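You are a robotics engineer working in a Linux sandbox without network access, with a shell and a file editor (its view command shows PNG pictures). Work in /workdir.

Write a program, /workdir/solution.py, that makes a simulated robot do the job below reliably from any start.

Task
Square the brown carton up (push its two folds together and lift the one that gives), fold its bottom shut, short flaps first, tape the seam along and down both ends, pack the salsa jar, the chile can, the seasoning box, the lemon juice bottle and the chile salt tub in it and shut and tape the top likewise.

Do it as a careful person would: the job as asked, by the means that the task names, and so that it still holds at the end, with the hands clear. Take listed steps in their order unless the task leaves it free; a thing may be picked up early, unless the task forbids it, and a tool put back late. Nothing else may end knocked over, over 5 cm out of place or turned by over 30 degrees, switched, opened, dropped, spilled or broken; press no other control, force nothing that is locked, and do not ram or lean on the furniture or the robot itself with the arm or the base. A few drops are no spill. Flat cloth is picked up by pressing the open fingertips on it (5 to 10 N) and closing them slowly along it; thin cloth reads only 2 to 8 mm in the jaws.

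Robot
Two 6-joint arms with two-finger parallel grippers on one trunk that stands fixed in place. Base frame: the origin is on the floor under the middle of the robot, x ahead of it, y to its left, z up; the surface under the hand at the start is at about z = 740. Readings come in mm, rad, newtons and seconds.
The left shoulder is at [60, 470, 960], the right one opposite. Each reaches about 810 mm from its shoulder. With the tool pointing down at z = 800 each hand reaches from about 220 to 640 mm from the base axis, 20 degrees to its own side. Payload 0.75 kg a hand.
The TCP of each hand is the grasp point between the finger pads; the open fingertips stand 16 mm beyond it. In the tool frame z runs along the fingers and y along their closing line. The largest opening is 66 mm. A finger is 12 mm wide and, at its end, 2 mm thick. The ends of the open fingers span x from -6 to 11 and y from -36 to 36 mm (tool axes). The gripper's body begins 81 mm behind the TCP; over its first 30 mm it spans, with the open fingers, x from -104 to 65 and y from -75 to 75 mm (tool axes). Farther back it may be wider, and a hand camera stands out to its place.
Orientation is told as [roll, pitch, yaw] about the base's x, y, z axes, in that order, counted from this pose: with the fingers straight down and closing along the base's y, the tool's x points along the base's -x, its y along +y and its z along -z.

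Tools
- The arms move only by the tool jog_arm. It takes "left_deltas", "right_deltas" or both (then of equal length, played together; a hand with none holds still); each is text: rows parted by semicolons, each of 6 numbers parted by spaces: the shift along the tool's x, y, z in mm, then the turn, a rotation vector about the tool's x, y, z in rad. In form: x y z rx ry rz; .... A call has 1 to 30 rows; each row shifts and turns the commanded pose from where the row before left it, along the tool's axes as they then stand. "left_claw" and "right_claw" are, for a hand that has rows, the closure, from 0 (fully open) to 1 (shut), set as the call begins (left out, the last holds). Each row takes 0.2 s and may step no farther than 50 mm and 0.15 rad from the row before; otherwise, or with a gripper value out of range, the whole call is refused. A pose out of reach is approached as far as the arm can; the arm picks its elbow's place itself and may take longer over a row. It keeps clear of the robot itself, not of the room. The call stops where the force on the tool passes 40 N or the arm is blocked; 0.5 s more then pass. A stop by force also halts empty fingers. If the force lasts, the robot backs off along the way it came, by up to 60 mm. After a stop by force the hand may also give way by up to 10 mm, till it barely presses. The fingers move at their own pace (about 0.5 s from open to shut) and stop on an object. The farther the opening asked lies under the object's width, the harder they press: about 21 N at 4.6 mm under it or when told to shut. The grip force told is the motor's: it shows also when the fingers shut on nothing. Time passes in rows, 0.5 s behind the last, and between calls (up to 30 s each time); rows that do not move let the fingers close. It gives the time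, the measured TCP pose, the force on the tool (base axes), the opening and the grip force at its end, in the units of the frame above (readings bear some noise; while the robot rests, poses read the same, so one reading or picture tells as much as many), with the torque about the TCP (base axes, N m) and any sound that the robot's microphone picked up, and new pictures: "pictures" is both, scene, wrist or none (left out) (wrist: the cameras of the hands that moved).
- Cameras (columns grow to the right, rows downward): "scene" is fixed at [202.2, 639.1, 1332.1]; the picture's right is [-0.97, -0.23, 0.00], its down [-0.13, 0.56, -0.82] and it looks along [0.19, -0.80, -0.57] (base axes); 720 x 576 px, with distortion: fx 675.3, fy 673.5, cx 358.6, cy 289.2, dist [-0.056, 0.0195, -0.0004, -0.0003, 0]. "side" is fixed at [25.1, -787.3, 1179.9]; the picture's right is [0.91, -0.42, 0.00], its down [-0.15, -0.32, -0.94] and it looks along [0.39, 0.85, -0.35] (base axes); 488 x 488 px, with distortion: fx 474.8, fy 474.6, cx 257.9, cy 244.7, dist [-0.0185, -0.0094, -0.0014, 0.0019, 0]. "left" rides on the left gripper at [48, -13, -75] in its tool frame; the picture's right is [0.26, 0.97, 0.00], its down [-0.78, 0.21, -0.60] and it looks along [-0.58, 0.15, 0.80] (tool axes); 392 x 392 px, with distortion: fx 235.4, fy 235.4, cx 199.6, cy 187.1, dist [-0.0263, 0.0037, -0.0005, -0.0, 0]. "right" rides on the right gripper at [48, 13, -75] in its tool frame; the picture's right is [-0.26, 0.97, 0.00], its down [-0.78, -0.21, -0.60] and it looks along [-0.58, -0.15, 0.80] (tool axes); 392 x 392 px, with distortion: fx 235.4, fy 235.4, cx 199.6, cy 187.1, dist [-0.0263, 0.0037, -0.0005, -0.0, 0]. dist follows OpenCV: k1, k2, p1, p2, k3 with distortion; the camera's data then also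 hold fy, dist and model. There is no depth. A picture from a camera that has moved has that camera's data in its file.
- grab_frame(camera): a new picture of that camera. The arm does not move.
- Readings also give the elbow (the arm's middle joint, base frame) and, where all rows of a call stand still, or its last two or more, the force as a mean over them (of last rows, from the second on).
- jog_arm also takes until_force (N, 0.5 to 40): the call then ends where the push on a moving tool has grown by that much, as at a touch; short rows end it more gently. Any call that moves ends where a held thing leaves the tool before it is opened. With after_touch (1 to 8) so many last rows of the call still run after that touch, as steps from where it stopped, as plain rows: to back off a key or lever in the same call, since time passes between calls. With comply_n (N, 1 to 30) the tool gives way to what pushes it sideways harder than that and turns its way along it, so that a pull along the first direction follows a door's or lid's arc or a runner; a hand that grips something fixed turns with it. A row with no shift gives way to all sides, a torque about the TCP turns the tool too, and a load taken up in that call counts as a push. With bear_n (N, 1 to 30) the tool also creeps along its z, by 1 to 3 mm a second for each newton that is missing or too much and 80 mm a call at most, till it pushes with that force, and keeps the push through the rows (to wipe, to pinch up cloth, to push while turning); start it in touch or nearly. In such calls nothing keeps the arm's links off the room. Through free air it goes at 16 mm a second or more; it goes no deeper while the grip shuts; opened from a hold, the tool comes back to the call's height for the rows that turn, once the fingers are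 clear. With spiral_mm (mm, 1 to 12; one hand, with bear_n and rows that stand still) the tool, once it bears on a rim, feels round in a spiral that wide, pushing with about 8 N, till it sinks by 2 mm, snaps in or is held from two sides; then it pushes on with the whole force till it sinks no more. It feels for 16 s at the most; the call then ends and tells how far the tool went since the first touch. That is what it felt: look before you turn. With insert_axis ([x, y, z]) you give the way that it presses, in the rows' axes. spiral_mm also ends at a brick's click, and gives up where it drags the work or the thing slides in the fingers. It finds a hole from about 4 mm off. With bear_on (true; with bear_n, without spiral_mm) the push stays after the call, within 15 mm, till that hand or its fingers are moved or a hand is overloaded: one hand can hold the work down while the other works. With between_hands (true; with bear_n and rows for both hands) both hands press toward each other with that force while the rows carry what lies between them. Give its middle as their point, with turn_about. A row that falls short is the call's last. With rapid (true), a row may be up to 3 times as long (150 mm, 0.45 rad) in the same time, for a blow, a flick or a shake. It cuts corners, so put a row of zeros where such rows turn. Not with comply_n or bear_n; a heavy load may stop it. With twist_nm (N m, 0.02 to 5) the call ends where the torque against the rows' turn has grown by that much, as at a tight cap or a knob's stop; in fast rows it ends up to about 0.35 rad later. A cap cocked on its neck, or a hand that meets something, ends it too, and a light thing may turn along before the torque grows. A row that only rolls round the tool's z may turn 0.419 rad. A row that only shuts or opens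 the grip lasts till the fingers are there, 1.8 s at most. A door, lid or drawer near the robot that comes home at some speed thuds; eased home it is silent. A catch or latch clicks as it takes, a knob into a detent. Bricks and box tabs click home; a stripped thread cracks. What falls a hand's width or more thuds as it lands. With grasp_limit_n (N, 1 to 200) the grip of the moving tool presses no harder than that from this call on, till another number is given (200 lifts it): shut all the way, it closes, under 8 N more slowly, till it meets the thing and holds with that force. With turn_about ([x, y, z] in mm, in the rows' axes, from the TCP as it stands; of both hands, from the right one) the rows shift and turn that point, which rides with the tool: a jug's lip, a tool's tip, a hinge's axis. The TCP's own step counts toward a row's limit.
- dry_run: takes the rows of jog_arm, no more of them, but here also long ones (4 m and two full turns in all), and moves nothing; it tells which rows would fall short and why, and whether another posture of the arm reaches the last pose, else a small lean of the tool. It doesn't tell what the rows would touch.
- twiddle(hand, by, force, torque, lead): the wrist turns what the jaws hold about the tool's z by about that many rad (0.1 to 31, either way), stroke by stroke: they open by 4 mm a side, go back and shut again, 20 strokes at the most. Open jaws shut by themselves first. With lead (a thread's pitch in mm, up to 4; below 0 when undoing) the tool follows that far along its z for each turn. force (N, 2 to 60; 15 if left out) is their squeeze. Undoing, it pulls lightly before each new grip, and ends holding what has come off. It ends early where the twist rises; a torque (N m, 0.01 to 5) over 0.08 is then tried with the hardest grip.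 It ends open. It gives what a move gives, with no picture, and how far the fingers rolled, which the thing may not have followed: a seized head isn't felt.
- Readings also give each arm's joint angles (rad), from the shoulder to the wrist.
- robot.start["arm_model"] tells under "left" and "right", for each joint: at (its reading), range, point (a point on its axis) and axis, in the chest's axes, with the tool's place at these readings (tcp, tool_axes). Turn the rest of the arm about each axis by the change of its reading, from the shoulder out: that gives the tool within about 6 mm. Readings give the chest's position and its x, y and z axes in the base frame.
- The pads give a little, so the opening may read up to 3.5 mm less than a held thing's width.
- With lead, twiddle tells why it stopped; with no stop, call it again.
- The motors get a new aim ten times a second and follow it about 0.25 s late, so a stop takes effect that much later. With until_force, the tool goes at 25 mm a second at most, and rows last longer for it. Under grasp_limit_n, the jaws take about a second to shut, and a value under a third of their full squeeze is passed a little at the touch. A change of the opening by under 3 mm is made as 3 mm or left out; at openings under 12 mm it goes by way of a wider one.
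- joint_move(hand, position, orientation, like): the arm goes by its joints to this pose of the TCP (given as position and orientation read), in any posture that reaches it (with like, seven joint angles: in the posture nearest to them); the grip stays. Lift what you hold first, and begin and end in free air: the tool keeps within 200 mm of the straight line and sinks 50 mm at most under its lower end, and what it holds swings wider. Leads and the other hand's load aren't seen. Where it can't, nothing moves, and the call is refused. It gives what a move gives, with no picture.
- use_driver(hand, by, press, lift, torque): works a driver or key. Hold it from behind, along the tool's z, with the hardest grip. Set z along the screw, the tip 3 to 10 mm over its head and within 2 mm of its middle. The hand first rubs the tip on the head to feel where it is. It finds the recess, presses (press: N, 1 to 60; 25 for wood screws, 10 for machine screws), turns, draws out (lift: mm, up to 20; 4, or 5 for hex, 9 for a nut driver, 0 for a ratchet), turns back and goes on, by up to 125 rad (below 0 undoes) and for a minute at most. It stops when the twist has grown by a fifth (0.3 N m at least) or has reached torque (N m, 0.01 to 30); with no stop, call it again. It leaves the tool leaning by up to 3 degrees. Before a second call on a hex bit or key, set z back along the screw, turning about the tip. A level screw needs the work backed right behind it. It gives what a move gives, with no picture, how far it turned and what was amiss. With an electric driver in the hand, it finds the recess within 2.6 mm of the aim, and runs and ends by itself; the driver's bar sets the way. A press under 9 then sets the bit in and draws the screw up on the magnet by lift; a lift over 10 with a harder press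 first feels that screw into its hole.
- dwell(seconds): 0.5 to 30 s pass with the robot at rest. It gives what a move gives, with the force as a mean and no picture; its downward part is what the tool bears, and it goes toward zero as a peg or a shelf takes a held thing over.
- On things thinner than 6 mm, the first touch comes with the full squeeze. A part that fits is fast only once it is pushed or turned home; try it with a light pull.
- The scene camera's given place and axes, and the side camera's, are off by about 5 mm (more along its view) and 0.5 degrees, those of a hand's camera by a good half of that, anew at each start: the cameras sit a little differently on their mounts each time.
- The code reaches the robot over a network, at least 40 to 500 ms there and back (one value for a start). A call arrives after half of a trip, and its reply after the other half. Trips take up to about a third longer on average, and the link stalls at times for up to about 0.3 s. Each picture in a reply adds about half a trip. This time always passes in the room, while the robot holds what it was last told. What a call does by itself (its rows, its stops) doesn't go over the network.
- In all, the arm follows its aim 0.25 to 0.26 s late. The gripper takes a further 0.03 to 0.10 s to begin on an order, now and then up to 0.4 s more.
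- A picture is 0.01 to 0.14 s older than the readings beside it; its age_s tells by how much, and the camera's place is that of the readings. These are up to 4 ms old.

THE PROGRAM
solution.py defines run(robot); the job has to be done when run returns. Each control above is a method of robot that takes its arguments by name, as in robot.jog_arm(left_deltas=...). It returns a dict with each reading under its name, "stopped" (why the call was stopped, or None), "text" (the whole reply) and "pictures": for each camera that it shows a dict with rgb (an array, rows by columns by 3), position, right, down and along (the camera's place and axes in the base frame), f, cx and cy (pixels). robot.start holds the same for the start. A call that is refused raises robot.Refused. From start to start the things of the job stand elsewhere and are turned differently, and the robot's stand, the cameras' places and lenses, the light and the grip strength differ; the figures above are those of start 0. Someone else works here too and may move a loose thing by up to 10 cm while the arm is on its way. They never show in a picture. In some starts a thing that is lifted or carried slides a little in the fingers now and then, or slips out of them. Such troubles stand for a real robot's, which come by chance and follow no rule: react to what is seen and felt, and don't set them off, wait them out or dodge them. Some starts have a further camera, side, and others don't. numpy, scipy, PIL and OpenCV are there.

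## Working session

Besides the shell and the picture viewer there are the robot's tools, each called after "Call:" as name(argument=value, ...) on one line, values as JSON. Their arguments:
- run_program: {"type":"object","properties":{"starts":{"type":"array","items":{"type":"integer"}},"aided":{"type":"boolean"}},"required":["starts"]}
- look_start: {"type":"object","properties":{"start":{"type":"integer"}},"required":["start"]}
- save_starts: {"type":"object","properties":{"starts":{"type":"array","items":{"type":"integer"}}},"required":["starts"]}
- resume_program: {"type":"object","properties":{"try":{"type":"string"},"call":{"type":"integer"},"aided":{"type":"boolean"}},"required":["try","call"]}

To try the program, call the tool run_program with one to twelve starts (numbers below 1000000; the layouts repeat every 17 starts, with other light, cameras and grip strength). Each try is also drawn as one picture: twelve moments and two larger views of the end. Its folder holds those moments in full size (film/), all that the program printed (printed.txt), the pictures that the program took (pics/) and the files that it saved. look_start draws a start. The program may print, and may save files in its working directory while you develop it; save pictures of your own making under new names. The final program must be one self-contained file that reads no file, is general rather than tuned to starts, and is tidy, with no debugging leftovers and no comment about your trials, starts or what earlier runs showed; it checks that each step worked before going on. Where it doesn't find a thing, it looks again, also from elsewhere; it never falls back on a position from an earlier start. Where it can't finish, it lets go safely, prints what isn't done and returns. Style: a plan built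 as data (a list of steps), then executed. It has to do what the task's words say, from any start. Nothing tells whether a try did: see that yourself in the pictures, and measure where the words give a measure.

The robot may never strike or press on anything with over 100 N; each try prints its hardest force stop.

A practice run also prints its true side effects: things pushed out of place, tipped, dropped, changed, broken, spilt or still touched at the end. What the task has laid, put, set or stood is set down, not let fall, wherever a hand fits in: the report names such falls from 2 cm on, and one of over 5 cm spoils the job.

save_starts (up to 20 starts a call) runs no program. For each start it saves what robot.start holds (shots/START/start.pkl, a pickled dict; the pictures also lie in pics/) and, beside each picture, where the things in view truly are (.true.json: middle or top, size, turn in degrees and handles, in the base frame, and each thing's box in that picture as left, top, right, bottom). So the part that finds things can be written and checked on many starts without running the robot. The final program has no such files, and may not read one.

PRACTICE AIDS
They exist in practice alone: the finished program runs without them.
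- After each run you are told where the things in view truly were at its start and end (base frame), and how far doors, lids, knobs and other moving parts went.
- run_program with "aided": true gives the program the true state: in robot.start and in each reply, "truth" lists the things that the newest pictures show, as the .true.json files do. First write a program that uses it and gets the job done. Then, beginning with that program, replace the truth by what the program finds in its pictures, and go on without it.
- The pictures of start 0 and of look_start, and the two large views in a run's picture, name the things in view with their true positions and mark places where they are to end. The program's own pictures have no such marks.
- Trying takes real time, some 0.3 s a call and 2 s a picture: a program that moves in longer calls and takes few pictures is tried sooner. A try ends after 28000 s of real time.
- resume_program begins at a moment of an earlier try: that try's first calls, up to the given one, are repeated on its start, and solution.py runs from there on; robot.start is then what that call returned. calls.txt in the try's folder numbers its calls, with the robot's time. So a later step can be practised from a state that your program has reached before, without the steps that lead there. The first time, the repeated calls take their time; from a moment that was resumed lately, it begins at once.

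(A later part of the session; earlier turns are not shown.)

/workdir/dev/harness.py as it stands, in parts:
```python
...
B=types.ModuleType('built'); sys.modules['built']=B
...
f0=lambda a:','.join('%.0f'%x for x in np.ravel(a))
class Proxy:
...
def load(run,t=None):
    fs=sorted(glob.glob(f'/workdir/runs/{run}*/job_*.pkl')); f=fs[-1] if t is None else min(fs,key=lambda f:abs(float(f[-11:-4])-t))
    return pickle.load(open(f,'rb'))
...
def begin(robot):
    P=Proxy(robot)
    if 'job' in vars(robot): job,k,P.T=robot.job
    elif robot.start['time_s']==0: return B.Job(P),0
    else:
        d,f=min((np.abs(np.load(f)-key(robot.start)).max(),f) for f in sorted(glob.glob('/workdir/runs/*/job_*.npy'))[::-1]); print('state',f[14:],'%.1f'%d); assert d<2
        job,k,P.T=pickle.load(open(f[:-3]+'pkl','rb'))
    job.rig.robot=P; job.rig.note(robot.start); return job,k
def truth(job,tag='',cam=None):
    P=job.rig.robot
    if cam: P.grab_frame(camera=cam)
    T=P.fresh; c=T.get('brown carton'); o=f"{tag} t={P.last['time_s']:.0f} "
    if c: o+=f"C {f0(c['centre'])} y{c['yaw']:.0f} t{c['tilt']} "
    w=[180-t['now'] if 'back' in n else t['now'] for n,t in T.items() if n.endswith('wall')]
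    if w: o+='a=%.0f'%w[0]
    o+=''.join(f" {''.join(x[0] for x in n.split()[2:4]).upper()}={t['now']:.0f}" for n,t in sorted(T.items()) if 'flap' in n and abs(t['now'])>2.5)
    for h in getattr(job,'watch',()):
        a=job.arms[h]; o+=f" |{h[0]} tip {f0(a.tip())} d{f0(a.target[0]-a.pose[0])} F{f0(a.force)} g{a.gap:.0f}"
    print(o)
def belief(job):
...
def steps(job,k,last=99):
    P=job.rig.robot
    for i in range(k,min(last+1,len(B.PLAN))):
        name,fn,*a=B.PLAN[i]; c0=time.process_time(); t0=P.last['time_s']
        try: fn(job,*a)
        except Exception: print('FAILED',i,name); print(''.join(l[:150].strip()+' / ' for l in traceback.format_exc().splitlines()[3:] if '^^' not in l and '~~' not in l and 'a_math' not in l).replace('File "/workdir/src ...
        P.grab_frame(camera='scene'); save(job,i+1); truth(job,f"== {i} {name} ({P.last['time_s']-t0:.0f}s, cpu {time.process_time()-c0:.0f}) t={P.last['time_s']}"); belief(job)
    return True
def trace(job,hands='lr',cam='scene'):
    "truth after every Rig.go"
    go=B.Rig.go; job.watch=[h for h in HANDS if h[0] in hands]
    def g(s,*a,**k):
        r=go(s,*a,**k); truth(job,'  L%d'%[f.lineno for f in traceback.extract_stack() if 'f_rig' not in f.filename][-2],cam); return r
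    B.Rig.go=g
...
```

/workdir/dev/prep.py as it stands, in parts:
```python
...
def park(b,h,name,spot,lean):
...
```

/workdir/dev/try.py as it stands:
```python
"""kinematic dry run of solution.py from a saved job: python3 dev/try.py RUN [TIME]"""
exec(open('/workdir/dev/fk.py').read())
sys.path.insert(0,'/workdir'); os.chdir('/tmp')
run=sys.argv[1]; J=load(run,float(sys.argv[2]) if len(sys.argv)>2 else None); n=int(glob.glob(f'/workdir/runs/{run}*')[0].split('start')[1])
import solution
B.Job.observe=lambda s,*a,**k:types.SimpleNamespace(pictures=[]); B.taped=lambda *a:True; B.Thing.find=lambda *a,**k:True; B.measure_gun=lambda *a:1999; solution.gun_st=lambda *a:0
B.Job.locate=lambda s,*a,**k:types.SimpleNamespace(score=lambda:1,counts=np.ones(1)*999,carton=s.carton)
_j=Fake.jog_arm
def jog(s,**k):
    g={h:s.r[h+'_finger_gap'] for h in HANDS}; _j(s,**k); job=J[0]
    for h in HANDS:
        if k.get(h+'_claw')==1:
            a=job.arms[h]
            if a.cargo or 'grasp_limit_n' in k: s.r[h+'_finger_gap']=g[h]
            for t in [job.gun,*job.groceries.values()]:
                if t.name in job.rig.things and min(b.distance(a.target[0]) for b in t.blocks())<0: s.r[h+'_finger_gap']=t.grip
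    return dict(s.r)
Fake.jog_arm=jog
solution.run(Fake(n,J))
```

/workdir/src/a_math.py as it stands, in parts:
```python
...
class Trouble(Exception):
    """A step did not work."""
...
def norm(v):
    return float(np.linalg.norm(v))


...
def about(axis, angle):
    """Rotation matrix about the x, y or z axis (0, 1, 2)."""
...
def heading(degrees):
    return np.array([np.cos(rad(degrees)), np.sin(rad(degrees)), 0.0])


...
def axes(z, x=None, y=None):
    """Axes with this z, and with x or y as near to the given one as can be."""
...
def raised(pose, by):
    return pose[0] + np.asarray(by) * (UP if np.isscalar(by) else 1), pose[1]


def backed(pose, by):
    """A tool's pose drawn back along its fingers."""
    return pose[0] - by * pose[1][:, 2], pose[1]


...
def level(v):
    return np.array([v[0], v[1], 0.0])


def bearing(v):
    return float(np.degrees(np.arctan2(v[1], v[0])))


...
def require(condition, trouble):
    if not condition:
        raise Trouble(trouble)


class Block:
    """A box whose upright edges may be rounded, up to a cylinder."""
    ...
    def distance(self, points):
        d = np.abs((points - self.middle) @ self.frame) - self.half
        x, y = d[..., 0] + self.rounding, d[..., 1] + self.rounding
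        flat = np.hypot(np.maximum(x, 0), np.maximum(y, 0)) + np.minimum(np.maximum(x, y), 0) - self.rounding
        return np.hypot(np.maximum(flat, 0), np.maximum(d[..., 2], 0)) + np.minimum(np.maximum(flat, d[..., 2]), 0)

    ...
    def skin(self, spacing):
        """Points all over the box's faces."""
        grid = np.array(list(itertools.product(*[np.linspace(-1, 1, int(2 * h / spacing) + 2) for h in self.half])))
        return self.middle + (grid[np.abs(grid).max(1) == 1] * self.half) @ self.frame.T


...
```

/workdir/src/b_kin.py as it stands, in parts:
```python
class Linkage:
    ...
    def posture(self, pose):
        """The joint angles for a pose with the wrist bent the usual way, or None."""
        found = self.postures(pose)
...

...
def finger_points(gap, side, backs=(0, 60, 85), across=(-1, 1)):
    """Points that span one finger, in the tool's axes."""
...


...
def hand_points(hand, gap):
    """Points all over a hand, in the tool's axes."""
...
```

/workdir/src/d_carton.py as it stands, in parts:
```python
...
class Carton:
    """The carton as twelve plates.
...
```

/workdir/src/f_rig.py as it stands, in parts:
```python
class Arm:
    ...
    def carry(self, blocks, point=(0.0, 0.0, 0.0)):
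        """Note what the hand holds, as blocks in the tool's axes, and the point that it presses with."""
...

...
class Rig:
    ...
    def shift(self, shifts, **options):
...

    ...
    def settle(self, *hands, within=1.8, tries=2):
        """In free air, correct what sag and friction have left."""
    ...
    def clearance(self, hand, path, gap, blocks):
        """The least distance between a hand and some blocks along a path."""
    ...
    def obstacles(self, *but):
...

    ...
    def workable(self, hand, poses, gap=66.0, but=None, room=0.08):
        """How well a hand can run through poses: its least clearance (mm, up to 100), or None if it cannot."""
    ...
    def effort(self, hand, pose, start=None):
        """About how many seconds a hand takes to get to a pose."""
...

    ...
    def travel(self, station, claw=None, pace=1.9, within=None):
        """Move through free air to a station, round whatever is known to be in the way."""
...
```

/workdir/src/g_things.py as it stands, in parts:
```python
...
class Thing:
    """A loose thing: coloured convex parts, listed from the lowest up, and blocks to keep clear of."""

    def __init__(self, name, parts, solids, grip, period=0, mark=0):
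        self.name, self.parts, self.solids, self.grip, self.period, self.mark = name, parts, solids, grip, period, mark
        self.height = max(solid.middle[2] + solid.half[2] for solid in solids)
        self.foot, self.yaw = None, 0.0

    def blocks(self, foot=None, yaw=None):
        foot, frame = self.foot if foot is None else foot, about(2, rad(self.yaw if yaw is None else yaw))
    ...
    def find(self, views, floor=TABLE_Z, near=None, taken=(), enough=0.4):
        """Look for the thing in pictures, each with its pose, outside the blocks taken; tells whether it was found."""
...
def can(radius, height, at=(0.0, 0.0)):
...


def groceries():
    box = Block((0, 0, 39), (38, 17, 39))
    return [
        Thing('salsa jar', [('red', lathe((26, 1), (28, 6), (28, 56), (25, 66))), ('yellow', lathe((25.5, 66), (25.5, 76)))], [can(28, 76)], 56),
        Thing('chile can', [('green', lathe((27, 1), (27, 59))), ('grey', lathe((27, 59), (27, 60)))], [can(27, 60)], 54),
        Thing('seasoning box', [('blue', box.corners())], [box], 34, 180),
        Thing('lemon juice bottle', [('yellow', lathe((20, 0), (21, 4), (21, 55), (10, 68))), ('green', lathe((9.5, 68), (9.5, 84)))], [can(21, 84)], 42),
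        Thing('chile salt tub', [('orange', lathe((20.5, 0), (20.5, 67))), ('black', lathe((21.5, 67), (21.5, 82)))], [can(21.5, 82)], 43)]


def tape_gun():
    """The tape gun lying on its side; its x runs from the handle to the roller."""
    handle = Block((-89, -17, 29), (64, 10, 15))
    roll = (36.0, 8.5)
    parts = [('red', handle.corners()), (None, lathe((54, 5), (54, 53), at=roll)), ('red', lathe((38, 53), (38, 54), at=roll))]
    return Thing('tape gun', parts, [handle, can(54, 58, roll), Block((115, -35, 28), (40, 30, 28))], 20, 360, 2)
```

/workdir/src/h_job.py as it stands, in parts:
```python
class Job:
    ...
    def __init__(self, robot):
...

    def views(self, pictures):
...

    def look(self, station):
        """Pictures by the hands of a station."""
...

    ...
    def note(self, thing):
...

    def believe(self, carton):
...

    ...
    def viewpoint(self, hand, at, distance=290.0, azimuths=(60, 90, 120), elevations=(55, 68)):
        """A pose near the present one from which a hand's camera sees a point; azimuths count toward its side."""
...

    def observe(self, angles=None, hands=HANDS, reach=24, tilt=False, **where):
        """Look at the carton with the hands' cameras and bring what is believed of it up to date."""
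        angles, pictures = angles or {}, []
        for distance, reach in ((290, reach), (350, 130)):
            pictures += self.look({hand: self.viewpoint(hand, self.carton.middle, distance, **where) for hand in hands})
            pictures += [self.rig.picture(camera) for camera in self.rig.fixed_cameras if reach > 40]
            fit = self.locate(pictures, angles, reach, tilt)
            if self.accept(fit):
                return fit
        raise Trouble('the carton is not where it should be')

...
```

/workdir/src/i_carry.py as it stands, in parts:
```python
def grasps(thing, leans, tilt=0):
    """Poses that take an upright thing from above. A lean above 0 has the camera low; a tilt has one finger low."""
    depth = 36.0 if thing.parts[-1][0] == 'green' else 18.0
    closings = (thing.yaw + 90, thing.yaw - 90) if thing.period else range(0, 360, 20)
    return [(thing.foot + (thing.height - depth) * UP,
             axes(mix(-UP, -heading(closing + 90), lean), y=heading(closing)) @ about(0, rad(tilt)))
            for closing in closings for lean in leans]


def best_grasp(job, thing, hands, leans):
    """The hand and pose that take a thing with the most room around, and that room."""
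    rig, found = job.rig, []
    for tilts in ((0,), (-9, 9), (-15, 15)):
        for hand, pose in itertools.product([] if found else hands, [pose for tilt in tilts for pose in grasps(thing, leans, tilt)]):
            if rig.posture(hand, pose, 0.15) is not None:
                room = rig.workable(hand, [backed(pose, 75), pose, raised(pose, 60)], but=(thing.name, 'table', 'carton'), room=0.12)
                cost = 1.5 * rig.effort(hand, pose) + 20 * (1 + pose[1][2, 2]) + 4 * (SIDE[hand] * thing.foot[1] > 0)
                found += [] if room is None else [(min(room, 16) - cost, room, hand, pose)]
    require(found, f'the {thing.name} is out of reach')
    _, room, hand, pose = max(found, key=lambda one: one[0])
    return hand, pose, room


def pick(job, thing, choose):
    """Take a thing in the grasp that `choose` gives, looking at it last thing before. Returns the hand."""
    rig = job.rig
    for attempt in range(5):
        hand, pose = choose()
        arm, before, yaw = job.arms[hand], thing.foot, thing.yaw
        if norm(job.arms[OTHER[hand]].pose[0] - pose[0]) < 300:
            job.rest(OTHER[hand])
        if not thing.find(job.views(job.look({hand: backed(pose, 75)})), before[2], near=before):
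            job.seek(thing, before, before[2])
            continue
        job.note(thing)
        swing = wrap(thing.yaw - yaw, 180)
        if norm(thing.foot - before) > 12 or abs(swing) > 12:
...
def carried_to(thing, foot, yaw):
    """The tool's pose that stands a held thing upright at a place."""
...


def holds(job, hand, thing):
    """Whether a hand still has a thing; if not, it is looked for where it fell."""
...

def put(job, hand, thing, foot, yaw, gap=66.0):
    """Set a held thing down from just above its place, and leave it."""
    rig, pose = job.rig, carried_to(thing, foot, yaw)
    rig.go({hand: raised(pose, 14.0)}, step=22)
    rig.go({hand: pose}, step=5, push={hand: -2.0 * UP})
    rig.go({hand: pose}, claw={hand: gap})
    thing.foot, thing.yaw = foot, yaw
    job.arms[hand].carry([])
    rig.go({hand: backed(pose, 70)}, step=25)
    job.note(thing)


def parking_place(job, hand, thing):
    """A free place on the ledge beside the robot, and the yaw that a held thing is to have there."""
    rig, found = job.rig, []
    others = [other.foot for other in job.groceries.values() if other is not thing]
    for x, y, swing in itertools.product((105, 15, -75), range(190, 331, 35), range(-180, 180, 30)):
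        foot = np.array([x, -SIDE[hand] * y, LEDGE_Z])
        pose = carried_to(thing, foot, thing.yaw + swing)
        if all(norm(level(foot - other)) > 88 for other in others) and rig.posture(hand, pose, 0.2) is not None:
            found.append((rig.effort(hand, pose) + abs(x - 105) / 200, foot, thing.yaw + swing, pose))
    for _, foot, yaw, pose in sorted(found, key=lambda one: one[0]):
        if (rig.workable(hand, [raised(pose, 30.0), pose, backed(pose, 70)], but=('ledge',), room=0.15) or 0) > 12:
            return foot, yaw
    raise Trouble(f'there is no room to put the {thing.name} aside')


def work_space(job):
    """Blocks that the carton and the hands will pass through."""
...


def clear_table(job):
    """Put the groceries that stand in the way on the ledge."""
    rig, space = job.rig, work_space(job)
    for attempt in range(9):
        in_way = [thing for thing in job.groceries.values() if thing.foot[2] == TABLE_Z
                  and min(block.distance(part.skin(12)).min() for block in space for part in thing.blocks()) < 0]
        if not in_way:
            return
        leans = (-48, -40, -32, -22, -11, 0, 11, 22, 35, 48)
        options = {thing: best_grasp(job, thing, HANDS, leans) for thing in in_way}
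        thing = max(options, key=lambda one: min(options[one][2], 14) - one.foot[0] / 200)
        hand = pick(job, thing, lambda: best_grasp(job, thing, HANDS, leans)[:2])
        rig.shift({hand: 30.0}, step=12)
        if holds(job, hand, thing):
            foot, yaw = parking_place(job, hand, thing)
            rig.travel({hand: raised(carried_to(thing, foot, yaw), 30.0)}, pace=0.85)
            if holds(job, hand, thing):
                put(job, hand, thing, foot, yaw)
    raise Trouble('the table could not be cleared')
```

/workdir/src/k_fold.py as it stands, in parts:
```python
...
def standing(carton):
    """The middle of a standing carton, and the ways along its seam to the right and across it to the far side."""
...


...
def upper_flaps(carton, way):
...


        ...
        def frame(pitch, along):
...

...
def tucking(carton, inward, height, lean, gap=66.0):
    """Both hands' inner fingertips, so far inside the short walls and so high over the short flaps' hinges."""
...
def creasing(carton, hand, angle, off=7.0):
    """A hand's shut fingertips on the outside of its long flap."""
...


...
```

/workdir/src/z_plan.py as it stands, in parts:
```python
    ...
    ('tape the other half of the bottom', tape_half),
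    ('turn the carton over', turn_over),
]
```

```bash
cd /workdir && python3 - <<'E'
import re
p='src/g_things.py'; s=open(p).read()
s=s.replace('''    def __init__(self, name, parts, solids, grip, period=0, mark=0):
        self.name, self.parts, self.solids, self.grip, self.period, self.mark = name, parts, solids, grip, period, mark
''','''    def __init__(self, name, parts, solids, grip, depth, period=0, mark=0):
        self.name, self.parts, self.solids, self.period, self.mark = name, parts, solids, period, mark
        self.grip, self.depth = grip, depth
''')
s=s.replace("[can(28, 76)], 56)","[can(28, 76)], 56, 15)").replace("[can(27, 60)], 54)","[can(27, 60)], 54, 9)").replace("[box], 34, 180)","[box], 34, 12, 180)").replace("[can(21, 84)], 42)","[can(21, 84)], 19, 0)").replace("[can(21.5, 82)], 43)","[can(21.5, 82)], 43, 9)").replace("], 20, 360, 2)","], 20, 0, 360, 2)")
s=s.replace('''    """A loose thing: coloured convex parts, listed from the lowest up, and blocks to keep clear of."""''','''    """A loose thing: coloured convex parts, from the lowest up, blocks to keep clear of, and the width and depth of its grip."""''')
open(p,'w').write(s)
p='src/i_carry.py'; s=open(p).read()
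a=s.index('def grasps'); b=s.index('def best_grasp')
s=s[:a]+'''def grasps(thing, foot, yaw, leans, tilt=0):
    """Poses that hold an upright thing from above. A lean above 0 has the camera low; a tilt has one finger low."""
    closings = (yaw + 90, yaw - 90) if thing.period else range(0, 360, 20)
    return [(foot + (thing.height - thing.depth) * UP,
             axes(mix(-UP, -heading(closing + 90), lean), y=heading(closing)) @ about(0, rad(tilt)))
            for closing in closings for lean in leans]


'''+s[b:]
s=s.replace("for pose in grasps(thing, leans, tilt)]","for pose in grasps(thing, thing.foot, thing.yaw, leans, tilt)]")
open(p,'w').write(s)
p='src/z_plan.py'; s=open(p).read()
s=s.replace("""    ('turn the carton over', turn_over),
""","""    ('turn the carton over', turn_over),
    ('spread the top flaps', spread_flaps),
    ('pack the salsa jar', pack, 'salsa jar'),
    ('pack the chile can', pack, 'chile can'),
    ('pack the seasoning box', pack, 'seasoning box'),
    ('pack the lemon juice bottle', pack, 'lemon juice bottle'),
    ('pack the chile salt tub', pack, 'chile salt tub'),
""")
open(p,'w').write(s)
E
cat > src/n_pack.py <<'E'
FLOOR_Z = TABLE_Z + 2 * CARD
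SLOTS = {'salsa jar': (47, 33, 'chile can'), 'chile can': (47, 33, 'salsa jar'), 'seasoning box': (0, -23, 'seasoning box'),
         'lemon juice bottle': (62, -36, 'chile salt tub'), 'chile salt tub': (62, -36, 'lemon juice bottle')}


def spread_flaps(job):
    """Bend the top flaps outward, so that a hand fits between them."""
    rig, shut = job.rig, dict.fromkeys(HANDS, 0)
    for attempt in range(3):
        carton = job.carton
        way = [(30, 52), (0, 55), (-28, 47), (-48, 26), (-56, 2), (-52, -16), (-58, 20), (-45, 100)]
        rig.travel(tucking(carton, 30, 100, 25, 0), claw=shut, within=4)
        rig.go(*[tucking(carton, *point, 25, 0) for point in way], step=11)
        job.believe(carton.set(dict.fromkeys(upper_flaps(carton, standing(carton)[1]), -55.0)))
        way = [(0, -26), (-20, -10), (-45, -7), (-70, -5), (-95, -3), (-95, -3), (-65, -12), (-50, -60)]
        rig.travel({hand: raised(creasing(carton, hand, 0, -26), 45.0) for hand in HANDS}, within=4)
        rig.go(*[{hand: creasing(carton, hand, *point) for hand in HANDS} for point in way], step=10)
        job.believe(carton.set(dict.fromkeys(FLAPS[4:], -50.0)))
        job.observe(dict.fromkeys(FLAPS[4:], (-80, 8)))
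        if max(job.carton.angles[flap] for flap in FLAPS[4:]) < -34:
            return
    raise Trouble('the top flaps do not stay spread')


def slot(job, thing):
    """Where a thing is to stand in the carton, and its yaw. Of two that share a row, each takes its own side."""
    (middle, along, far), (at, across, partner) = standing(job.carton), SLOTS[thing.name]
    other = job.groceries[partner].foot
    side = np.sign((middle if other[2] == FLOOR_Z else thing.foot) @ along - other @ along)
    return level(middle + side * at * along + across * far) + FLOOR_Z * UP, bearing(far)


def entering(job, pose, foot):
    """The way of a hand from over the carton down to the pose that sets a thing on its foot."""
    return [raised(pose, 0.5 * level(job.carton.middle - foot) + 150 * UP), raised(pose, 95.0), pose]


def best_entry(job, hand, thing, foot, poses):
    """Of some poses that set a thing in the carton: the merit, the room around the hand and the index of the best."""
    rig, found = job.rig, [(-99.0, -99.0, 0)]
    blocks = [Block(block.middle + 15 * block.frame[:, 2], block.half + 15 * UP, block.frame) for block in job.carton.blocks()]
    blocks += rig.obstacles('carton', thing.name)
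    for k, pose in enumerate(poses):
        q = rig.posture(hand, pose, 0.15)
        room = -99 if q is None else rig.clearance(hand, [q], thing.grip + 10, blocks)
        if room > 0 and rig.workable(hand, entering(job, pose, foot), room=0.1):
            found.append((min(room, 14) - 1.5 * abs(q[5] - q[0]), room, k))
    return max(found)


def packing_grasp(job, thing):
    """The hand and pose that take a thing so that it can be set in its slot, or None."""
    (foot, yaw), found = slot(job, thing), []
    for hand, lean in itertools.product(HANDS, range(-8, 33, 5)):
        merit, room, _ = best_entry(job, hand, thing, foot, grasps(thing, foot, yaw, [lean]))
        option = best_grasp(job, thing, [hand], [lean], [(0,)]) if room > 3 else None
        if option and option[2] > 4:
            found.append((merit + min(option[2], 10), *option[:2]))
    return max(found, key=lambda one: one[0])[1:] if found else None


def pack(job, name):
    """Set a grocery upright in its slot in the carton."""
    rig, thing = job.rig, job.groceries[name]
    for attempt in range(6):
        if packing_grasp(job, thing) is None:
            park(job, thing)
            continue
        hand = pick(job, thing, lambda: packing_grasp(job, thing))
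        if not lifts(job, hand, thing):
            continue
        foot, yaw = slot(job, thing)
        swings = range(0, 360, 180 if thing.period else 10)
        _, room, best = best_entry(job, hand, thing, foot, [carried_to(thing, foot, yaw + swing) for swing in swings])
        print('room', room, swings[best])
        watcher = OTHER[hand]
        rig.travel({watcher: job.viewpoint(watcher, job.carton.middle, 330)}, claw={watcher: 66})
        rig.travel({hand: entering(job, carried_to(thing, foot, yaw + swings[best]), foot)[0]}, pace=0.85)
        if not holds(job, hand, thing):
            continue
        job.observe(hands=[watcher], distances=(330, 380))
        foot, yaw = slot(job, thing)
        way = entering(job, carried_to(thing, foot, yaw + swings[best]), foot)
        rig.go(*[{hand: pose} for pose in way[:2]], step=22)
        rig.settle(hand, within=1.5)
        put(job, hand, thing, foot, yaw + swings[best], thing.grip + 10, way[1])
        pictures = job.look({hand: job.viewpoint(hand, foot + 60 * UP, 240, (60, 90, 120, 150), (80,))})
        print('found', thing.find(job.views(pictures), FLOOR_Z, near=foot), thing.score, thing.foot - foot)
        job.note(thing)
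        return
    raise Trouble(f'the {name} could not be packed')
E
python3 - <<'E'
p='/workdir/src/i_carry.py'; s=open(p).read()
a=s.index('def best_grasp'); b=s.index('def pick')
s=s[:a]+'''def best_grasp(job, thing, hands=HANDS, leans=(-48, -40, -32, -22, -11, 0, 11, 22, 35, 48), tilts=((0,), (-9, 9), (-15, 15))):
    """The hand and pose that take a thing with the most room around, and that room; None if it is out of reach."""
    rig, found = job.rig, []
    for some in tilts:
        poses = [pose for tilt in some for pose in grasps(thing, thing.foot, thing.yaw, leans, tilt)]
        for hand, pose in itertools.product(hands, poses):
            if rig.posture(hand, pose, 0.15) is not None:
                room = rig.workable(hand, [backed(pose, 75), pose, raised(pose, 60)], but=(thing.name, 'table', 'ledge'), room=0.12)
                cost = 1.5 * rig.effort(hand, pose) + 20 * (1 + pose[1][2, 2]) + 4 * (SIDE[hand] * thing.foot[1] > 0)
                found += [] if room is None else [(min(room, 16) - cost, hand, pose, room)]
        if found:
            return max(found, key=lambda one: one[0])[1:]
    return None


'''+s[b:]
s=s.replace("but=(thing.name, 'table', 'ledge')","but=(thing.name, 'table', 'carton' if job.carton.angles['walls'] < 20 else '')")
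s=s.replace('''        hand, pose = choose()
        arm,''','''        choice = choose()
        require(choice, f'the {thing.name} is out of reach')
        hand, pose = choice[:2]
        arm,''')
a=s.index('def put('); b=s.index('def parking_place')
s=s[:a]+'''def lifts(job, hand, thing):
    job.rig.shift({hand: 30.0}, step=12)
    return holds(job, hand, thing)


def put(job, hand, thing, foot, yaw, gap=66.0, away=None):
    """Set a held thing down from just above its place, and leave it."""
    rig, pose = job.rig, carried_to(thing, foot, yaw)
    rig.go({hand: raised(pose, 14.0)}, step=22)
    rig.go({hand: pose}, step=5, push={hand: -2.0 * UP})
    rig.go({hand: pose}, claw={hand: gap})
    thing.foot, thing.yaw = foot, yaw
    job.arms[hand].carry([])
    rig.go({hand: away or backed(pose, 70)}, step=25)
    job.note(thing)


'''+s[b:]
a=s.index('def clear_table')
s=s[:a]+'''def park(job, thing):
    """Try to put a thing on the ledge."""
    hand = pick(job, thing, lambda: best_grasp(job, thing))
    if lifts(job, hand, thing):
        foot, yaw = parking_place(job, hand, thing)
        job.rig.travel({hand: raised(carried_to(thing, foot, yaw), 30.0)}, pace=0.85)
        if holds(job, hand, thing):
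            put(job, hand, thing, foot, yaw)


def clear_table(job):
    """Put the groceries that stand in the way on the ledge."""
    space = work_space(job)
    for attempt in range(9):
        options = {thing: best_grasp(job, thing) for thing in job.groceries.values() if thing.foot[2] == TABLE_Z
                   and min(block.distance(part.skin(12)).min() for block in space for part in thing.blocks()) < 0}
        if not options:
            return
        park(job, max(options, key=lambda one: min(options[one][2], 14) - one.foot[0] / 200 if options[one] else -99))
    raise Trouble('the table could not be cleared')
'''
open(p,'w').write(s)
p='/workdir/src/h_job.py'; s=open(p).read()
s=s.replace("def observe(self, angles=None, hands=HANDS, reach=24, tilt=False, **where):","def observe(self, angles=None, hands=HANDS, reach=24, tilt=False, distances=(290, 350), **where):")
s=s.replace("for distance, reach in ((290, reach), (350, 130)):","for distance, reach in zip(distances, (reach, 130)):")
open(p,'w').write(s)
p='/workdir/dev/harness.py'; s=open(p).read()
s=s.replace("    job.rig.robot=P; job.rig.note(robot.start); return job,k","    for t in B.groceries(): g=job.groceries[t.name]; g.grip,g.depth=t.grip,t.depth\n    job.rig.robot=P; job.rig.note(robot.start); return job,k")
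open(p,'w').write(s)
E
cat > solution.py <<'E'
import sys; sys.path.insert(0,'/workdir/dev')
from harness import *
def run(robot):
    job,k=begin(robot); rig=job.rig
    trace(job)
    steps(job,k)
E
sed -i 's/min(b.distance(a.target\[0\]) for b in t.blocks())<0/min(b.distance(a.target[0]) for b in t.blocks())<3/' dev/try.py
timeout 300 python3 dev/try.py 096 612.6 | cut -c1-190
```

```text
  L13 t=11  |l tip 313,148,950 d1,-0,-5 F1,-1,1 g0 |r tip 297,-153,949 d1,0,-4 F1,1,1 g0
  L17 t=20  |l tip 232,10,937 d-1,-1,-5 F1,-1,1 g0 |r tip 378,-16,934 d2,2,-2 F1,1,1 g0
== 15 spread the top flaps (20s, cpu 0) t=19.7 t=20  |l tip 232,10,937 d-1,-1,-5 F1,-1,1 g0 |r tip 378,-16,934 d2,2,-2 F1,1,1 g0
   belief C 234,-1,797 y87 up [ 0.  1. -0.] a=89 BB=90 BT=-50 FB=90 FT=-50 LB=91 LT=-50 RB=92 RT=-50
  L42 t=25  |l tip 91,297,921 d-0,0,2 F1,-1,1 g66 |r tip 378,-16,934 d2,2,-2 F1,1,1 g0
  L44 t=27  |l tip 112,294,878 d-0,-0,1 F1,-1,1 g66 |r tip 378,-16,934 d2,2,-2 F1,1,1 g0
  L76 t=30  |l tip 111,292,911 d1,1,-1 F1,-1,1 g56 |r tip 378,-16,934 d2,2,-2 F1,1,1 g0
room -99.0 0
FAILED 16 pack the salsa jar
n_pack.py", line 78, in pack / rig.travel({hand: entering(job, carried_to(thing, foot, yaw + swings[best]), foot)[0]}, pace=0.85) / f_rig.py", line 264, in travel / paths = {hand: self.route
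 t=32  |l tip 111,292,911 d1,1,-1 F1,-1,1 g56 |r tip 302,-123,1093 d-0,3,-4 F1,1,1 g66
   belief C 234,-1,797 y87 up [ 0.  1. -0.] a=89 BB=90 BT=-50 FB=90 FT=-50 LB=91 LT=-50 RB=92 RT=-50
```

```bash
cd /workdir && python3 - <<'E'
p='/workdir/src/n_pack.py'; s=open(p).read()
s=s.replace('''    blocks += rig.obstacles('carton', thing.name)
    for k, pose in enumerate(poses):
        q = rig.posture(hand, pose, 0.15)
        room = -99 if q is None else rig.clearance(hand, [q], thing.grip + 10, blocks)
''','''    blocks += [other.blocks()[0] for other in job.groceries.values() if other.foot[2] == FLOOR_Z and other is not thing]
    points = hand_points(hand, thing.grip + 10)
    for k, pose in enumerate(poses):
        q = rig.posture(hand, pose, 0.15)
        room = -99 if q is None else min(block.distance(pose[0] + points @ pose[1].T).min() for block in blocks)
''')
open(p,'w').write(s)
E
timeout 300 python3 dev/try.py 096 612.6 | grep -v "^  L\|belief" | cut -c1-190
```

```text
== 15 spread the top flaps (20s, cpu 0) t=19.7 t=20  |l tip 232,10,937 d-1,-1,-5 F1,-1,1 g0 |r tip 378,-16,934 d2,2,-2 F1,1,1 g0
room 4.054608401769728 270
found True 0.5599726050979016 [0. 0. 0.]
== 16 pack the salsa jar (30s, cpu 1) t=49.49999999999998 t=49  |l tip 302,61,1033 d1,0,-5 F1,-1,1 g66 |r tip 302,-123,1093 d-0,3,-4 F1,1,1 g66
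FAILED 17 pack the chile can
n_pack.py", line 92, in pack / raise Trouble(f'the {name} could not be packed') / built.Trouble: the chile can could not be packed / 
 t=142  |l tip 302,61,1033 d1,0,-5 F1,-1,1 g66 |r tip 15,-190,938 d0,-0,-0 F1,1,1 g66
```

```bash
cd /workdir && sed -i 's/steps(job,k)/steps(job,k,15)/' solution.py
```

```text
(no output)
```

Call:
resume_program(try="096_start7", call=334, aided=true)

```text
start 7: the program ran to its end; ended at 647 s after 18 calls; force stops 0; side effects: kit salsa is still touched; kit chiles is still touched; kit mix is still touched; kit juice is still touched; picture: runs/098_start7/film.png
truly, at the start (base frame, mm): brown carton middle [315.0, 75.0, 742.0], turned -90.0 degrees; salsa jar middle [417.0, 287.0, 778.0], turned 28.0 degrees; brown carton inside top [268.0, 75.0, 813.0], turned -90.0 degrees; chile can middle [499.0, 32.0, 770.0], turned 83.0 degrees; seasoning box middle [526.0, 219.0, 779.0], turned 67.0 degrees; lemon juice bottle middle [474.0, -83.0, 782.0], turned -48.0 degrees; chile salt tub middle [490.0, -160.0, 781.0], turned -90.0 degrees; brown carton back wall middle [315.0, -65.0, 751.0], turned to 178.0 degrees (shut 90.0, open 0.0); brown carton back top flap middle [404.0, -65.0, 751.0], turned to 0.0 degrees (shut 90.0, open 0.0); brown carton back bottom flap middle [226.0, -65.0, 751.0], turned to 0.0 degrees (shut 90.0, open 0.0); red tape gun middle [356.0, -283.0, 769.0], turned 5.0 degrees; brown carton front top flap middle [404.0, 75.0, 742.0], turned to 0.0 degrees (shut 90.0, open 0.0); brown carton left wall middle [315.0, 110.0, 748.0], turned to 2.0 degrees (shut 90.0, open 0.0); brown carton left top flap middle [400.0, 110.0, 748.0], turned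 to 0.0 degrees (shut 90.0, open 0.0); brown carton front bottom flap middle [226.0, 75.0, 742.0], turned to 0.0 degrees (shut 90.0, open 0.0); brown carton left bottom flap middle [230.0, 110.0, 748.0], turned to 0.0 degrees (shut 90.0, open 0.0)
truly, at the end (base frame, mm): brown carton middle [308.0, -83.0, 795.0], turned 154.0 degrees; salsa jar middle [111.0, 298.0, 871.0], turned -92.0 degrees; brown carton inside top [340.0, -18.0, 748.0], turned 154.0 degrees; chile can middle [26.0, -190.0, 863.0], turned 22.0 degrees; seasoning box middle [111.0, 191.0, 872.0], turned 97.0 degrees; lemon juice bottle middle [114.0, -189.0, 875.0], turned 102.0 degrees; chile salt tub middle [490.0, -160.0, 781.0], turned -90.0 degrees; brown carton front top flap middle [307.0, -85.0, 884.0], turned to -4.2 degrees (shut 90.0, open 0.0); brown carton right top flap middle [216.0, 41.0, 867.0], turned to -49.3 degrees (shut 90.0, open 0.0); brown carton back top flap middle [369.0, 54.0, 883.0], turned to -9.4 degrees (shut 90.0, open 0.0); brown carton left top flap middle [457.0, -75.0, 868.0], turned to -47.6 degrees (shut 90.0, open 0.0); brown carton right wall middle [241.0, 31.0, 795.0], turned to 87.3 degrees (shut 90.0, open 0.0); brown carton back wall middle [366.0, 49.0, 795.0], turned to 92.7 degrees (shut 90.0, open 0.0); brown carton left wall middle [433.0, -64.0, 795.0], turned to 87.3 degrees (shut 90.0, open 0.0); brown carton right bottom flap middle [274.0, 16.0, 746.0], turned to 90.3 degrees (shut 90.0, open 0.0); brown carton front bottom flap middle [324.0, -51.0, 742.0], turned to 90.3 degrees (shut 90.0, open 0.0)
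truly, parts that move: brown carton back wall turns from 90 (shut) to 0 (open) degrees: 178 at the start, 92.7 to 178 on the way, 92.7 at the end; brown carton back top flap turns from 90 (shut) to 0 (open) degrees: 0 at the start, -9.4 to 0 on the way, -9.4 at the end; brown carton back bottom flap turns from 90 (shut) to 0 (open) degrees: 0 at the start, 0 to 0 on the way, 0 at the end; brown carton front top flap turns from 90 (shut) to 0 (open) degrees: 0 at the start, -4.2 to 1.4 on the way, -4.2 at the end; brown carton left wall turns from 90 (shut) to 0 (open) degrees: 2 at the start, 2 to 87.3 on the way, 87.3 at the end; brown carton left top flap turns from 90 (shut) to 0 (open) degrees: 0 at the start, -47.7 to 0.4 on the way, -47.6 at the end; brown carton front bottom flap turns from 90 (shut) to 0 (open) degrees: 0 at the start, 0 to 90.4 on the way, 90.3 at the end; brown carton left bottom flap turns from 90 (shut) to 0 (open) degrees: 0 at the start, 0 to 91.3 on the way, 90.6 at the end
state 096_start7/job_00612.6.npy 0.0
  L13 t=624 C 242,1,795 y87 t90 a=87 LB=91 LT=-48 RB=90 RT=-49 |l tip 311,147,945 d2,1,1 F2,-1,-6 g0 |r tip 299,-153,946 d-1,-0,-0 F0,1,-7 g0
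  L17 t=634 C 308,-83,795 y154 t90 a=87 BT=-9 FB=90 FT=-4 LB=91 LT=-48 RB=90 RT=-49 |l tip 232,12,924 d-0,-3,8 F-0,-1,-7 g0 |r tip 377,-12,925 d3,-3,6 F11,10,-3 g0
FAILED 15 spread the top flaps
n_pack.py", line 19, in spread_flaps / job.observe(dict.fromkeys(FLAPS[4:], (-80, 8))) / h_job.py", line 73, in observe / raise Trouble('the carton is not where it should be') / built.Trouble: the carton is not where it should be / 
 t=640 C 308,-83,795 y154 t90 a=87 BT=-9 FB=90 FT=-4 LT=-48 RB=90 RT=-49 |l tip 238,106,1109 d1,-1,-2 F1,-1,-5 g66 |r tip 238,-112,1108 d2,-1,-2 F-1,-1,-7 g66
   belief C 234,-1,797 y87 up [ 0.  1. -0.] a=89 BB=90 BT=-50 FB=90 FT=-50 LB=91 LT=-50 RB=92 RT=-50
```

```bash
cd /workdir && cat > /tmp/p1.py <<'E'
exec(open('/workdir/dev/fk.py').read())
def best(C,t,u,v,depth,yaws,leans=range(12,45,4)):
    bl=[Block(b.middle+15*b.frame[:,2],b.half+[0,0,15],b.frame) for k,b in enumerate(C.blocks()) if not 4<=k<8]
    P=np.vstack([finger_points(min(66,t.grip+8), side, range(0, 85, 4), (-1, 0, 1)) for side in (-1, 1)]+[b.skin(7) for b in PALM['left'][:3]]); out=[]
    for yaw in yaws:
        for lean in leans:
            R=axes(mix(-UP,-heading(yaw),lean),y=heading(yaw-90))
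            p=np.array([v,u,747.5+t.height-depth]); Q=p+P@R.T
            out.append((min(b.distance(Q).min() for b in bl),yaw,lean))
    return max(out)
G=groceries()
for sa,la in ((-48,0),(-62,0)):
  C=Carton([0,0,797],axes(AHEAD,x=heading(90)),{'walls':90,'left top':sa,'right top':sa,'front top':la,'back top':la})
  print('short',sa,'long',la)
  for t,d,us in ((G[0],10,(10,32,40,48,56)),(G[1],3,(10,32,40,48,56)),(G[3],0,(40,55,70)),(G[4],6,(40,55,70))):
    for v in ((30,36) if t.grip>50 else (34,41)): print(t.name,v,[(u,f0(best(C,t,u,v,d,range(170,231,10)))) for u in us])
  for v in (14,20,26): print('box',v,[(u,f0(best(C,G[2],u,v,6,[180]))) for u in (0,40,60,76)])
E
timeout 280 python3 /tmp/p1.py
```

```text
short -48 long 0
salsa jar 30 [(10, '8,200,28'), (32, '8,200,28'), (40, '8,200,28'), (48, '7,210,28'), (56, '2,210,32')]
salsa jar 36 [(10, '10,200,32'), (32, '10,200,32'), (40, '10,200,32'), (48, '8,200,36'), (56, '3,210,36')]
chile can 30 [(10, '5,200,32'), (32, '5,200,32'), (40, '5,200,32'), (48, '5,200,32'), (56, '1,210,32')]
chile can 36 [(10, '8,200,36'), (32, '8,200,36'), (40, '8,200,36'), (48, '6,200,36'), (56, '3,210,40')]
lemon juice bottle 34 [(40, '15,200,24'), (55, '15,200,24'), (70, '8,210,32')]
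lemon juice bottle 41 [(40, '15,180,24'), (55, '14,180,20'), (70, '9,210,36')]
chile salt tub 34 [(40, '12,200,28'), (55, '9,200,32'), (70, '1,220,36')]
chile salt tub 41 [(40, '12,180,24'), (55, '7,190,24'), (70, '-0,220,40')]
box 14 [(0, '2,180,12'), (40, '2,180,12'), (60, '2,180,12'), (76, '-9,180,12')]
box 20 [(0, '3,180,16'), (40, '3,180,16'), (60, '1,180,16'), (76, '-9,180,12')]
box 26 [(0, '4,180,20'), (40, '4,180,20'), (60, '1,180,16'), (76, '-9,180,12')]
short -62 long 0
salsa jar 30 [(10, '8,200,28'), (32, '8,200,28'), (40, '8,200,28'), (48, '7,210,28'), (56, '2,210,32')]
salsa jar 36 [(10, '10,200,32'), (32, '10,200,32'), (40, '10,200,32'), (48, '8,200,36'), (56, '3,210,36')]
chile can 30 [(10, '5,200,32'), (32, '5,200,32'), (40, '5,200,32'), (48, '5,200,32'), (56, '1,210,32')]
chile can 36 [(10, '8,200,36'), (32, '8,200,36'), (40, '8,200,36'), (48, '6,200,36'), (56, '3,210,40')]
lemon juice bottle 34 [(40, '15,200,24'), (55, '15,200,24'), (70, '8,210,32')]
lemon juice bottle 41 [(40, '15,180,24'), (55, '15,180,20'), (70, '9,200,44')]
chile salt tub 34 [(40, '12,200,28'), (55, '9,200,32'), (70, '1,220,36')]
chile salt tub 41 [(40, '12,180,24'), (55, '7,190,24'), (70, '-0,220,40')]
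box 14 [(0, '2,180,12'), (40, '2,180,12'), (60, '2,180,12'), (76, '-9,180,12')]
box 20 [(0, '3,180,16'), (40, '3,180,16'), (60, '1,180,16'), (76, '-9,180,12')]
box 26 [(0, '4,180,20'), (40, '4,180,20'), (60, '1,180,16'), (76, '-9,180,12')]
```

```bash
cd /workdir && python3 - <<'E'
p='/workdir/src/n_pack.py'; s=open(p).read()
a=s.index("        way = [(0, -26)"); b=s.index("    raise Trouble('the top flaps do not stay spread')")
s=s[:a]+'''        job.observe(dict.fromkeys(flaps, (-80, 8)))
        if max(job.carton.angles[flap] for flap in flaps) < -36:
            return
'''+s[b:]
s=s.replace("dict.fromkeys(upper_flaps(carton, standing(carton)[1]), -55.0)","dict.fromkeys(flaps, -50.0)")
s=s.replace("        carton = job.carton\n        way = [(30","        carton = job.carton\n        flaps = upper_flaps(carton, standing(carton)[1])\n        way = [(30")
s=s.replace("Bend the top flaps outward, so that a hand fits between them.","Bend the short top flaps outward, so that a hand fits between them.")
a=s.index("def entering"); b=s.index("def best_entry")
s=s[:a]+'''def entering(job, hand, pose, foot):
    """The way of a hand in over the end of the carton and down to the pose that sets a thing on its foot."""
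    middle, along, far = standing(job.carton)
    inward = far * ((middle - foot) @ far)
    return [raised(pose, level(middle - foot) + 95 * SIDE[hand] * along - 0.5 * inward + 165 * UP),
            raised(pose, 0.1 * inward + 100 * UP), pose]


'''+s[b:]
s=s.replace("entering(job, pose, foot)","entering(job, hand, pose, foot)").replace("entering(job, carried_to","entering(job, hand, carried_to")
open(p,'w').write(s)
p='/workdir/src/i_carry.py'; s=open(p).read()
s=s.replace("return [(foot + (thing.height - thing.depth) * UP,","return [(foot + (thing.height - thing.depth) * UP - 16 * bool(thing.period) * heading(closing + 90),")
open(p,'w').write(s)
p='/workdir/src/g_things.py'; s=open(p).read()
s=s.replace("56, 15)","56, 10)").replace("54, 9)","54, 5)").replace("34, 12, 180)","34, 7, 180)").replace("43, 9)","43, 6)")
open(p,'w').write(s)
E
cat > /tmp/p2.py <<'E'
exec(open('/workdir/dev/fk.py').read())
job,k,T=load('096',612.6)
for t in groceries(): g=job.groceries[t.name]; g.grip,g.depth=t.grip,t.depth
for cx in (312,295):
  job.believe(Carton([cx,0,797],axes(AHEAD,x=heading(90)),{'walls':90,'left top':-48,'right top':-48}))
  for n,u,v in (('salsa jar',46,39),('chile can',46,40),('seasoning box',0,25),('lemon juice bottle',58,42),('chile salt tub',56,42)):
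    t=job.groceries[n]; o=''
    for su,sv in ((1,1),(-1,1),(1,-1),(-1,-1)):
        foot=np.array([cx+sv*v,su*u,FLOOR_Z]); r=[]
        for lean in range(16,41,4):
            P=grasps(t,foot,0,[lean]) + ([] if t.period else grasps(t,foot,0,[lean]) and [(p,about(2,rad(10))@R) for p,R in grasps(t,foot,0,[lean])])
            m,room,k=best_entry(job,'left',t,foot,P); r.append((room,lean,bearing(P[k][1][:,0])))
        o+='  %s%s '%('far' if sv>0 else 'near','Own' if su>0 else 'X')+f0(max(r))
    print(cx,n[:14].ljust(14),o)
E
timeout 280 python3 /tmp/p2.py
```

```text
312 salsa jar        farOwn 5,28,-170  farX 5,28,170  nearOwn 5,28,-10  nearX 4,28,20
312 chile can        farOwn -99,40,90  farX -99,40,90  nearOwn -99,40,90  nearX -99,40,90
312 seasoning box    farOwn 12,28,180  farX 12,28,180  nearOwn 12,28,0  nearX 12,28,0
312 lemon juice bo   farOwn 13,24,-170  farX 13,24,170  nearOwn 13,24,-10  nearX 10,32,20
312 chile salt tub   farOwn 5,24,-170  farX 5,24,170  nearOwn 5,24,-10  nearX 5,28,20
295 salsa jar        farOwn 5,28,-170  farX 5,28,170  nearOwn 5,28,-10  nearX 5,28,10
295 chile can        farOwn -99,40,90  farX -99,40,90  nearOwn -99,40,90  nearX -99,40,90
295 seasoning box    farOwn 12,28,180  farX 12,28,180  nearOwn 12,28,0  nearX 12,28,0
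295 lemon juice bo   farOwn 13,24,-170  farX 13,24,170  nearOwn 13,24,-10  nearX 13,24,10
295 chile salt tub   farOwn 5,24,-170  farX 5,24,170  nearOwn 5,24,-10  nearX 5,24,10
```

```bash
cd /workdir && cat > /tmp/p2.py <<'E'
exec(open('/workdir/dev/fk.py').read())
G=groceries()
C=Carton([0,0,797],axes(AHEAD,x=heading(90)),{'walls':90,'left top':-48,'right top':-48})
bl=[Block(b.middle+15*b.frame[:,2],b.half+[0,0,15],b.frame) for k,b in enumerate(C.blocks())]
N=list(WALLS)+FLAPS
P=hand_points('left',64)
for d in (5,2):
 for u,v in ((46,40),(46,36),(40,38)):
  for lean in (28,32,36,40):
    o=''
    for yaw in (190,200,210):
        R=axes(mix(-UP,-heading(yaw),lean),y=heading(yaw-90)); Q=np.array([v,u,747.4+60-d])+P@R.T
        D=np.array([b.distance(Q) for b in bl]); i,j=np.unravel_index(D.argmin(),D.shape); o+=f'  {D.min():3.0f} {N[i]:9} {f0(P[j]):13}'
    print(d,u,v,lean,o)
E
timeout 280 python3 /tmp/p2.py
```

```text
5 46 40 28    -1 back top  -82,-33,-89     -1 back top  -82,-33,-89     -3 back      -25,-55,-33  
5 46 40 32    -5 front top 35,32,-153      -5 front top 35,32,-153      -2 front top 35,32,-153   
5 46 40 36   -12 front top 35,32,-153     -12 front top 35,32,-153      -9 front top 35,32,-153   
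5 46 40 40   -17 front top 35,19,-153     -15 front top 35,32,-153     -15 front top 35,32,-153   
5 46 36 28    -1 back top  -82,-33,-89     -1 back top  -82,-33,-89     -1 back top  -82,-33,-89  
5 46 36 32    -7 front top 35,32,-153      -7 front top 35,32,-153      -6 front top 35,32,-153   
5 46 36 36   -15 front top 35,32,-153     -15 front top 35,32,-153     -13 front top 35,32,-153   
5 46 36 40   -16 front top 35,-6,-153     -15 front top 35,19,-153     -15 front top 35,32,-153   
5 40 38 28    -1 back top  -82,-33,-89     -1 back top  -82,-33,-89     -1 back top  -82,-33,-89  
5 40 38 32    -7 front top 35,32,-153      -7 front top 35,32,-153      -4 front top 35,32,-153   
5 40 38 36   -14 front top 35,32,-153     -14 front top 35,32,-153     -11 front top 35,32,-153   
5 40 38 40   -17 front top 35,6,-153      -16 front top 35,19,-153     -17 front top 35,32,-153   
2 46 40 28     2 back top  -82,-33,-89      2 back top  -82,-33,-89     -3 back top  -27,-58,-40  
2 46 40 32    -4 front top 35,32,-153      -4 front top 35,32,-153      -2 front top 35,32,-153   
2 46 40 36   -12 front top 35,32,-153     -12 front top 35,32,-153      -9 front top 35,32,-153   
2 46 40 40   -17 front top 35,19,-153     -15 front top 35,32,-153     -15 front top 35,32,-153   
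2 46 36 28     2 back top  -82,-33,-89      2 back top  -82,-33,-89      1 back top  -27,-58,-40  
2 46 36 32    -4 front top 35,6,-153       -4 front top 35,19,-153      -4 front top 35,32,-153   
2 46 36 36   -12 front top 35,6,-153      -12 front top 35,19,-153     -12 front top 35,32,-153   
2 46 36 40   -16 front top 35,-6,-153     -15 front top 35,19,-153     -15 front top 35,32,-153   
2 40 38 28     2 back top  -82,-33,-89      2 back top  -82,-33,-89     -1 back top  -27,-58,-40  
2 40 38 32    -4 front top 35,19,-153      -4 front top 35,32,-153      -4 front top 35,32,-153   
2 40 38 36   -12 front top 35,19,-153     -12 front top 35,32,-153     -11 front top 35,32,-153   
2 40 38 40   -17 front top 35,6,-153      -16 front top 35,19,-153     -17 front top 35,32,-153   
```

```bash
cd /workdir && python3 - <<'E'
p='/workdir/src/n_pack.py'; s=open(p).read()
s=s.replace("(47, 33, 'chile can')","(45, 38, 'chile can')").replace("(47, 33, 'salsa jar')","(45, 39, 'salsa jar')").replace("(0, -23,","(0, -24,").replace("(62, -36, 'chile salt tub')","(58, -39, 'chile salt tub')").replace("(62, -36, 'lemon","(56, -39, 'lemon")
s=s.replace("if room > 0 and rig","if room > -4 and rig").replace("range(-8, 33, 5)","(21, 24, 27, 29, 32)").replace("if room > 3 else","if room > -4 else").replace("thing.grip + 10","thing.grip + 8")
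open(p,'w').write(s)
p='/workdir/src/g_things.py'; s=open(p).read()
s=s.replace("56, 10)","56, 9)").replace("54, 5)","54, 2)")
open(p,'w').write(s)
E
sed -i 's/steps(job,k,15)/steps(job,k)/' solution.py
timeout 300 python3 dev/try.py 096 612.6 | grep -v "^  L\|belief" | cut -c1-190
```

```text
== 15 spread the top flaps (11s, cpu 0) t=11.1 t=11  |l tip 313,148,950 d1,-0,-5 F1,-1,1 g0 |r tip 297,-153,949 d1,0,-4 F1,1,1 g0
room 5.38435193779377 340
found True 0.5599726050979016 [0. 0. 0.]
== 16 pack the salsa jar (28s, cpu 1) t=39.099999999999994 t=39  |l tip 310,58,1032 d1,-1,-4 F1,-1,1 g66 |r tip 301,-182,1060 d1,1,-5 F1,1,1 g66
room 2.0243257405831443 0
FAILED 17 pack the chile can
n_pack.py", line 79, in pack / rig.travel({hand: entering(job, hand, carried_to(thing, foot, yaw + swings[best]), foot)[0]}, pace=0.85) / f_rig.py", line 264, in travel / paths = {hand: self
 t=50  |l tip 18,-197,911 d0,-0,-4 F1,-1,1 g54 |r tip 302,-182,1056 d0,0,-0 F1,1,1 g66
```

```bash
cd /workdir && python3 - <<'E'
p='/workdir/src/i_carry.py'; s=open(p).read()
s=s.replace("""    rig, found = job.rig, []
    for some in tilts:""","""    rig, found = job.rig, []
    hands = [hand for hand in hands if thing.foot[2] != LEDGE_Z or SIDE[hand] * thing.foot[1] < 60]
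    for some in tilts:""")
open(p,'w').write(s)
E
timeout 300 python3 dev/try.py 096 612.6 | grep -v "^  L\|belief" | cut -c1-290
```

```text
== 15 spread the top flaps (11s, cpu 0) t=11.1 t=11  |l tip 313,148,950 d1,-0,-5 F1,-1,1 g0 |r tip 297,-153,949 d1,0,-4 F1,1,1 g0
room 5.38435193779377 340
found True 0.5599726050979016 [0. 0. 0.]
== 16 pack the salsa jar (28s, cpu 1) t=39.099999999999994 t=39  |l tip 310,58,1032 d1,-1,-4 F1,-1,1 g66 |r tip 301,-182,1060 d1,1,-5 F1,1,1 g66
room 1.9481080875946475 200
found True 0.7281372818813495 [0. 0. 0.]
== 17 pack the chile can (31s, cpu 1) t=70.4 t=70  |l tip 303,113,1088 d1,-1,1 F1,-1,1 g66 |r tip 306,-66,1032 d1,1,-3 F1,1,1 g66
room 9.244414233817078 0
found True 0.8394875385238492 [0. 0. 0.]
== 18 pack the seasoning box (31s, cpu 0) t=101.20000000000007 t=101  |l tip 305,34,1030 d-0,-0,-2 F1,-1,1 g66 |r tip 303,-118,1089 d1,0,1 F1,1,1 g66
room 12.667959693805091 40
found True 0.8818405795585919 [0. 0. 0.]
== 19 pack the lemon juice bottle (34s, cpu 1) t=134.70000000000013 t=135  |l tip 369,101,1088 d-0,-1,-0 F1,-1,1 g66 |r tip 286,-93,1030 d1,-0,-2 F1,1,1 g66
room 1.5388949177042441 80
found True 0.569673158079743 [0. 0. 0.]
== 20 pack the chile salt tub (32s, cpu 1) t=166.60000000000022 t=167  |l tip 368,100,1088 d-0,-0,-0 F1,-1,1 g66 |r tip 272,13,1028 d-0,0,-0 F1,1,1 g66
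```

```bash
cd /workdir && python3 - <<'E'
p='/workdir/dev/harness.py'; s=open(p).read()
s=s.replace("    for h in getattr(job,'watch',()):","""    if c and c['centre'][2]>785 and c['centre'][2]<815:
        for n in job.groceries:
            t=T.get(n)
            if t and norm(level(np.array(t['centre'])-c['centre']))<150: o+=f" {n.split()[-1]} {f0(t['centre'])}"+(f" t{t['tilt']}" if t.get('tilt',0)>2 else '')
    for h in getattr(job,'watch',()):""")
s=s.replace("if 'flap' in n and abs(t['now'])>2.5)","if 'flap' in n and abs(t['now'])>2.5 and not('bottom' in n and c and c['centre'][2]<815 and t['now']>85))")
s=s.replace("        a=job.arms[h]; o+=","        a=job.arms[h]\n        if a.pose[0][2]<1010: o+=")
open(p,'w').write(s)
E
timeout 300 python3 dev/try.py 096 612.6 | tail -1 | cut -c1-290
```

```text
   belief C 234,-1,797 y87 up [ 0.  1. -0.] a=89 BB=90 FB=90 FT=3 LB=91 LT=-50 RB=92 RT=-50
```

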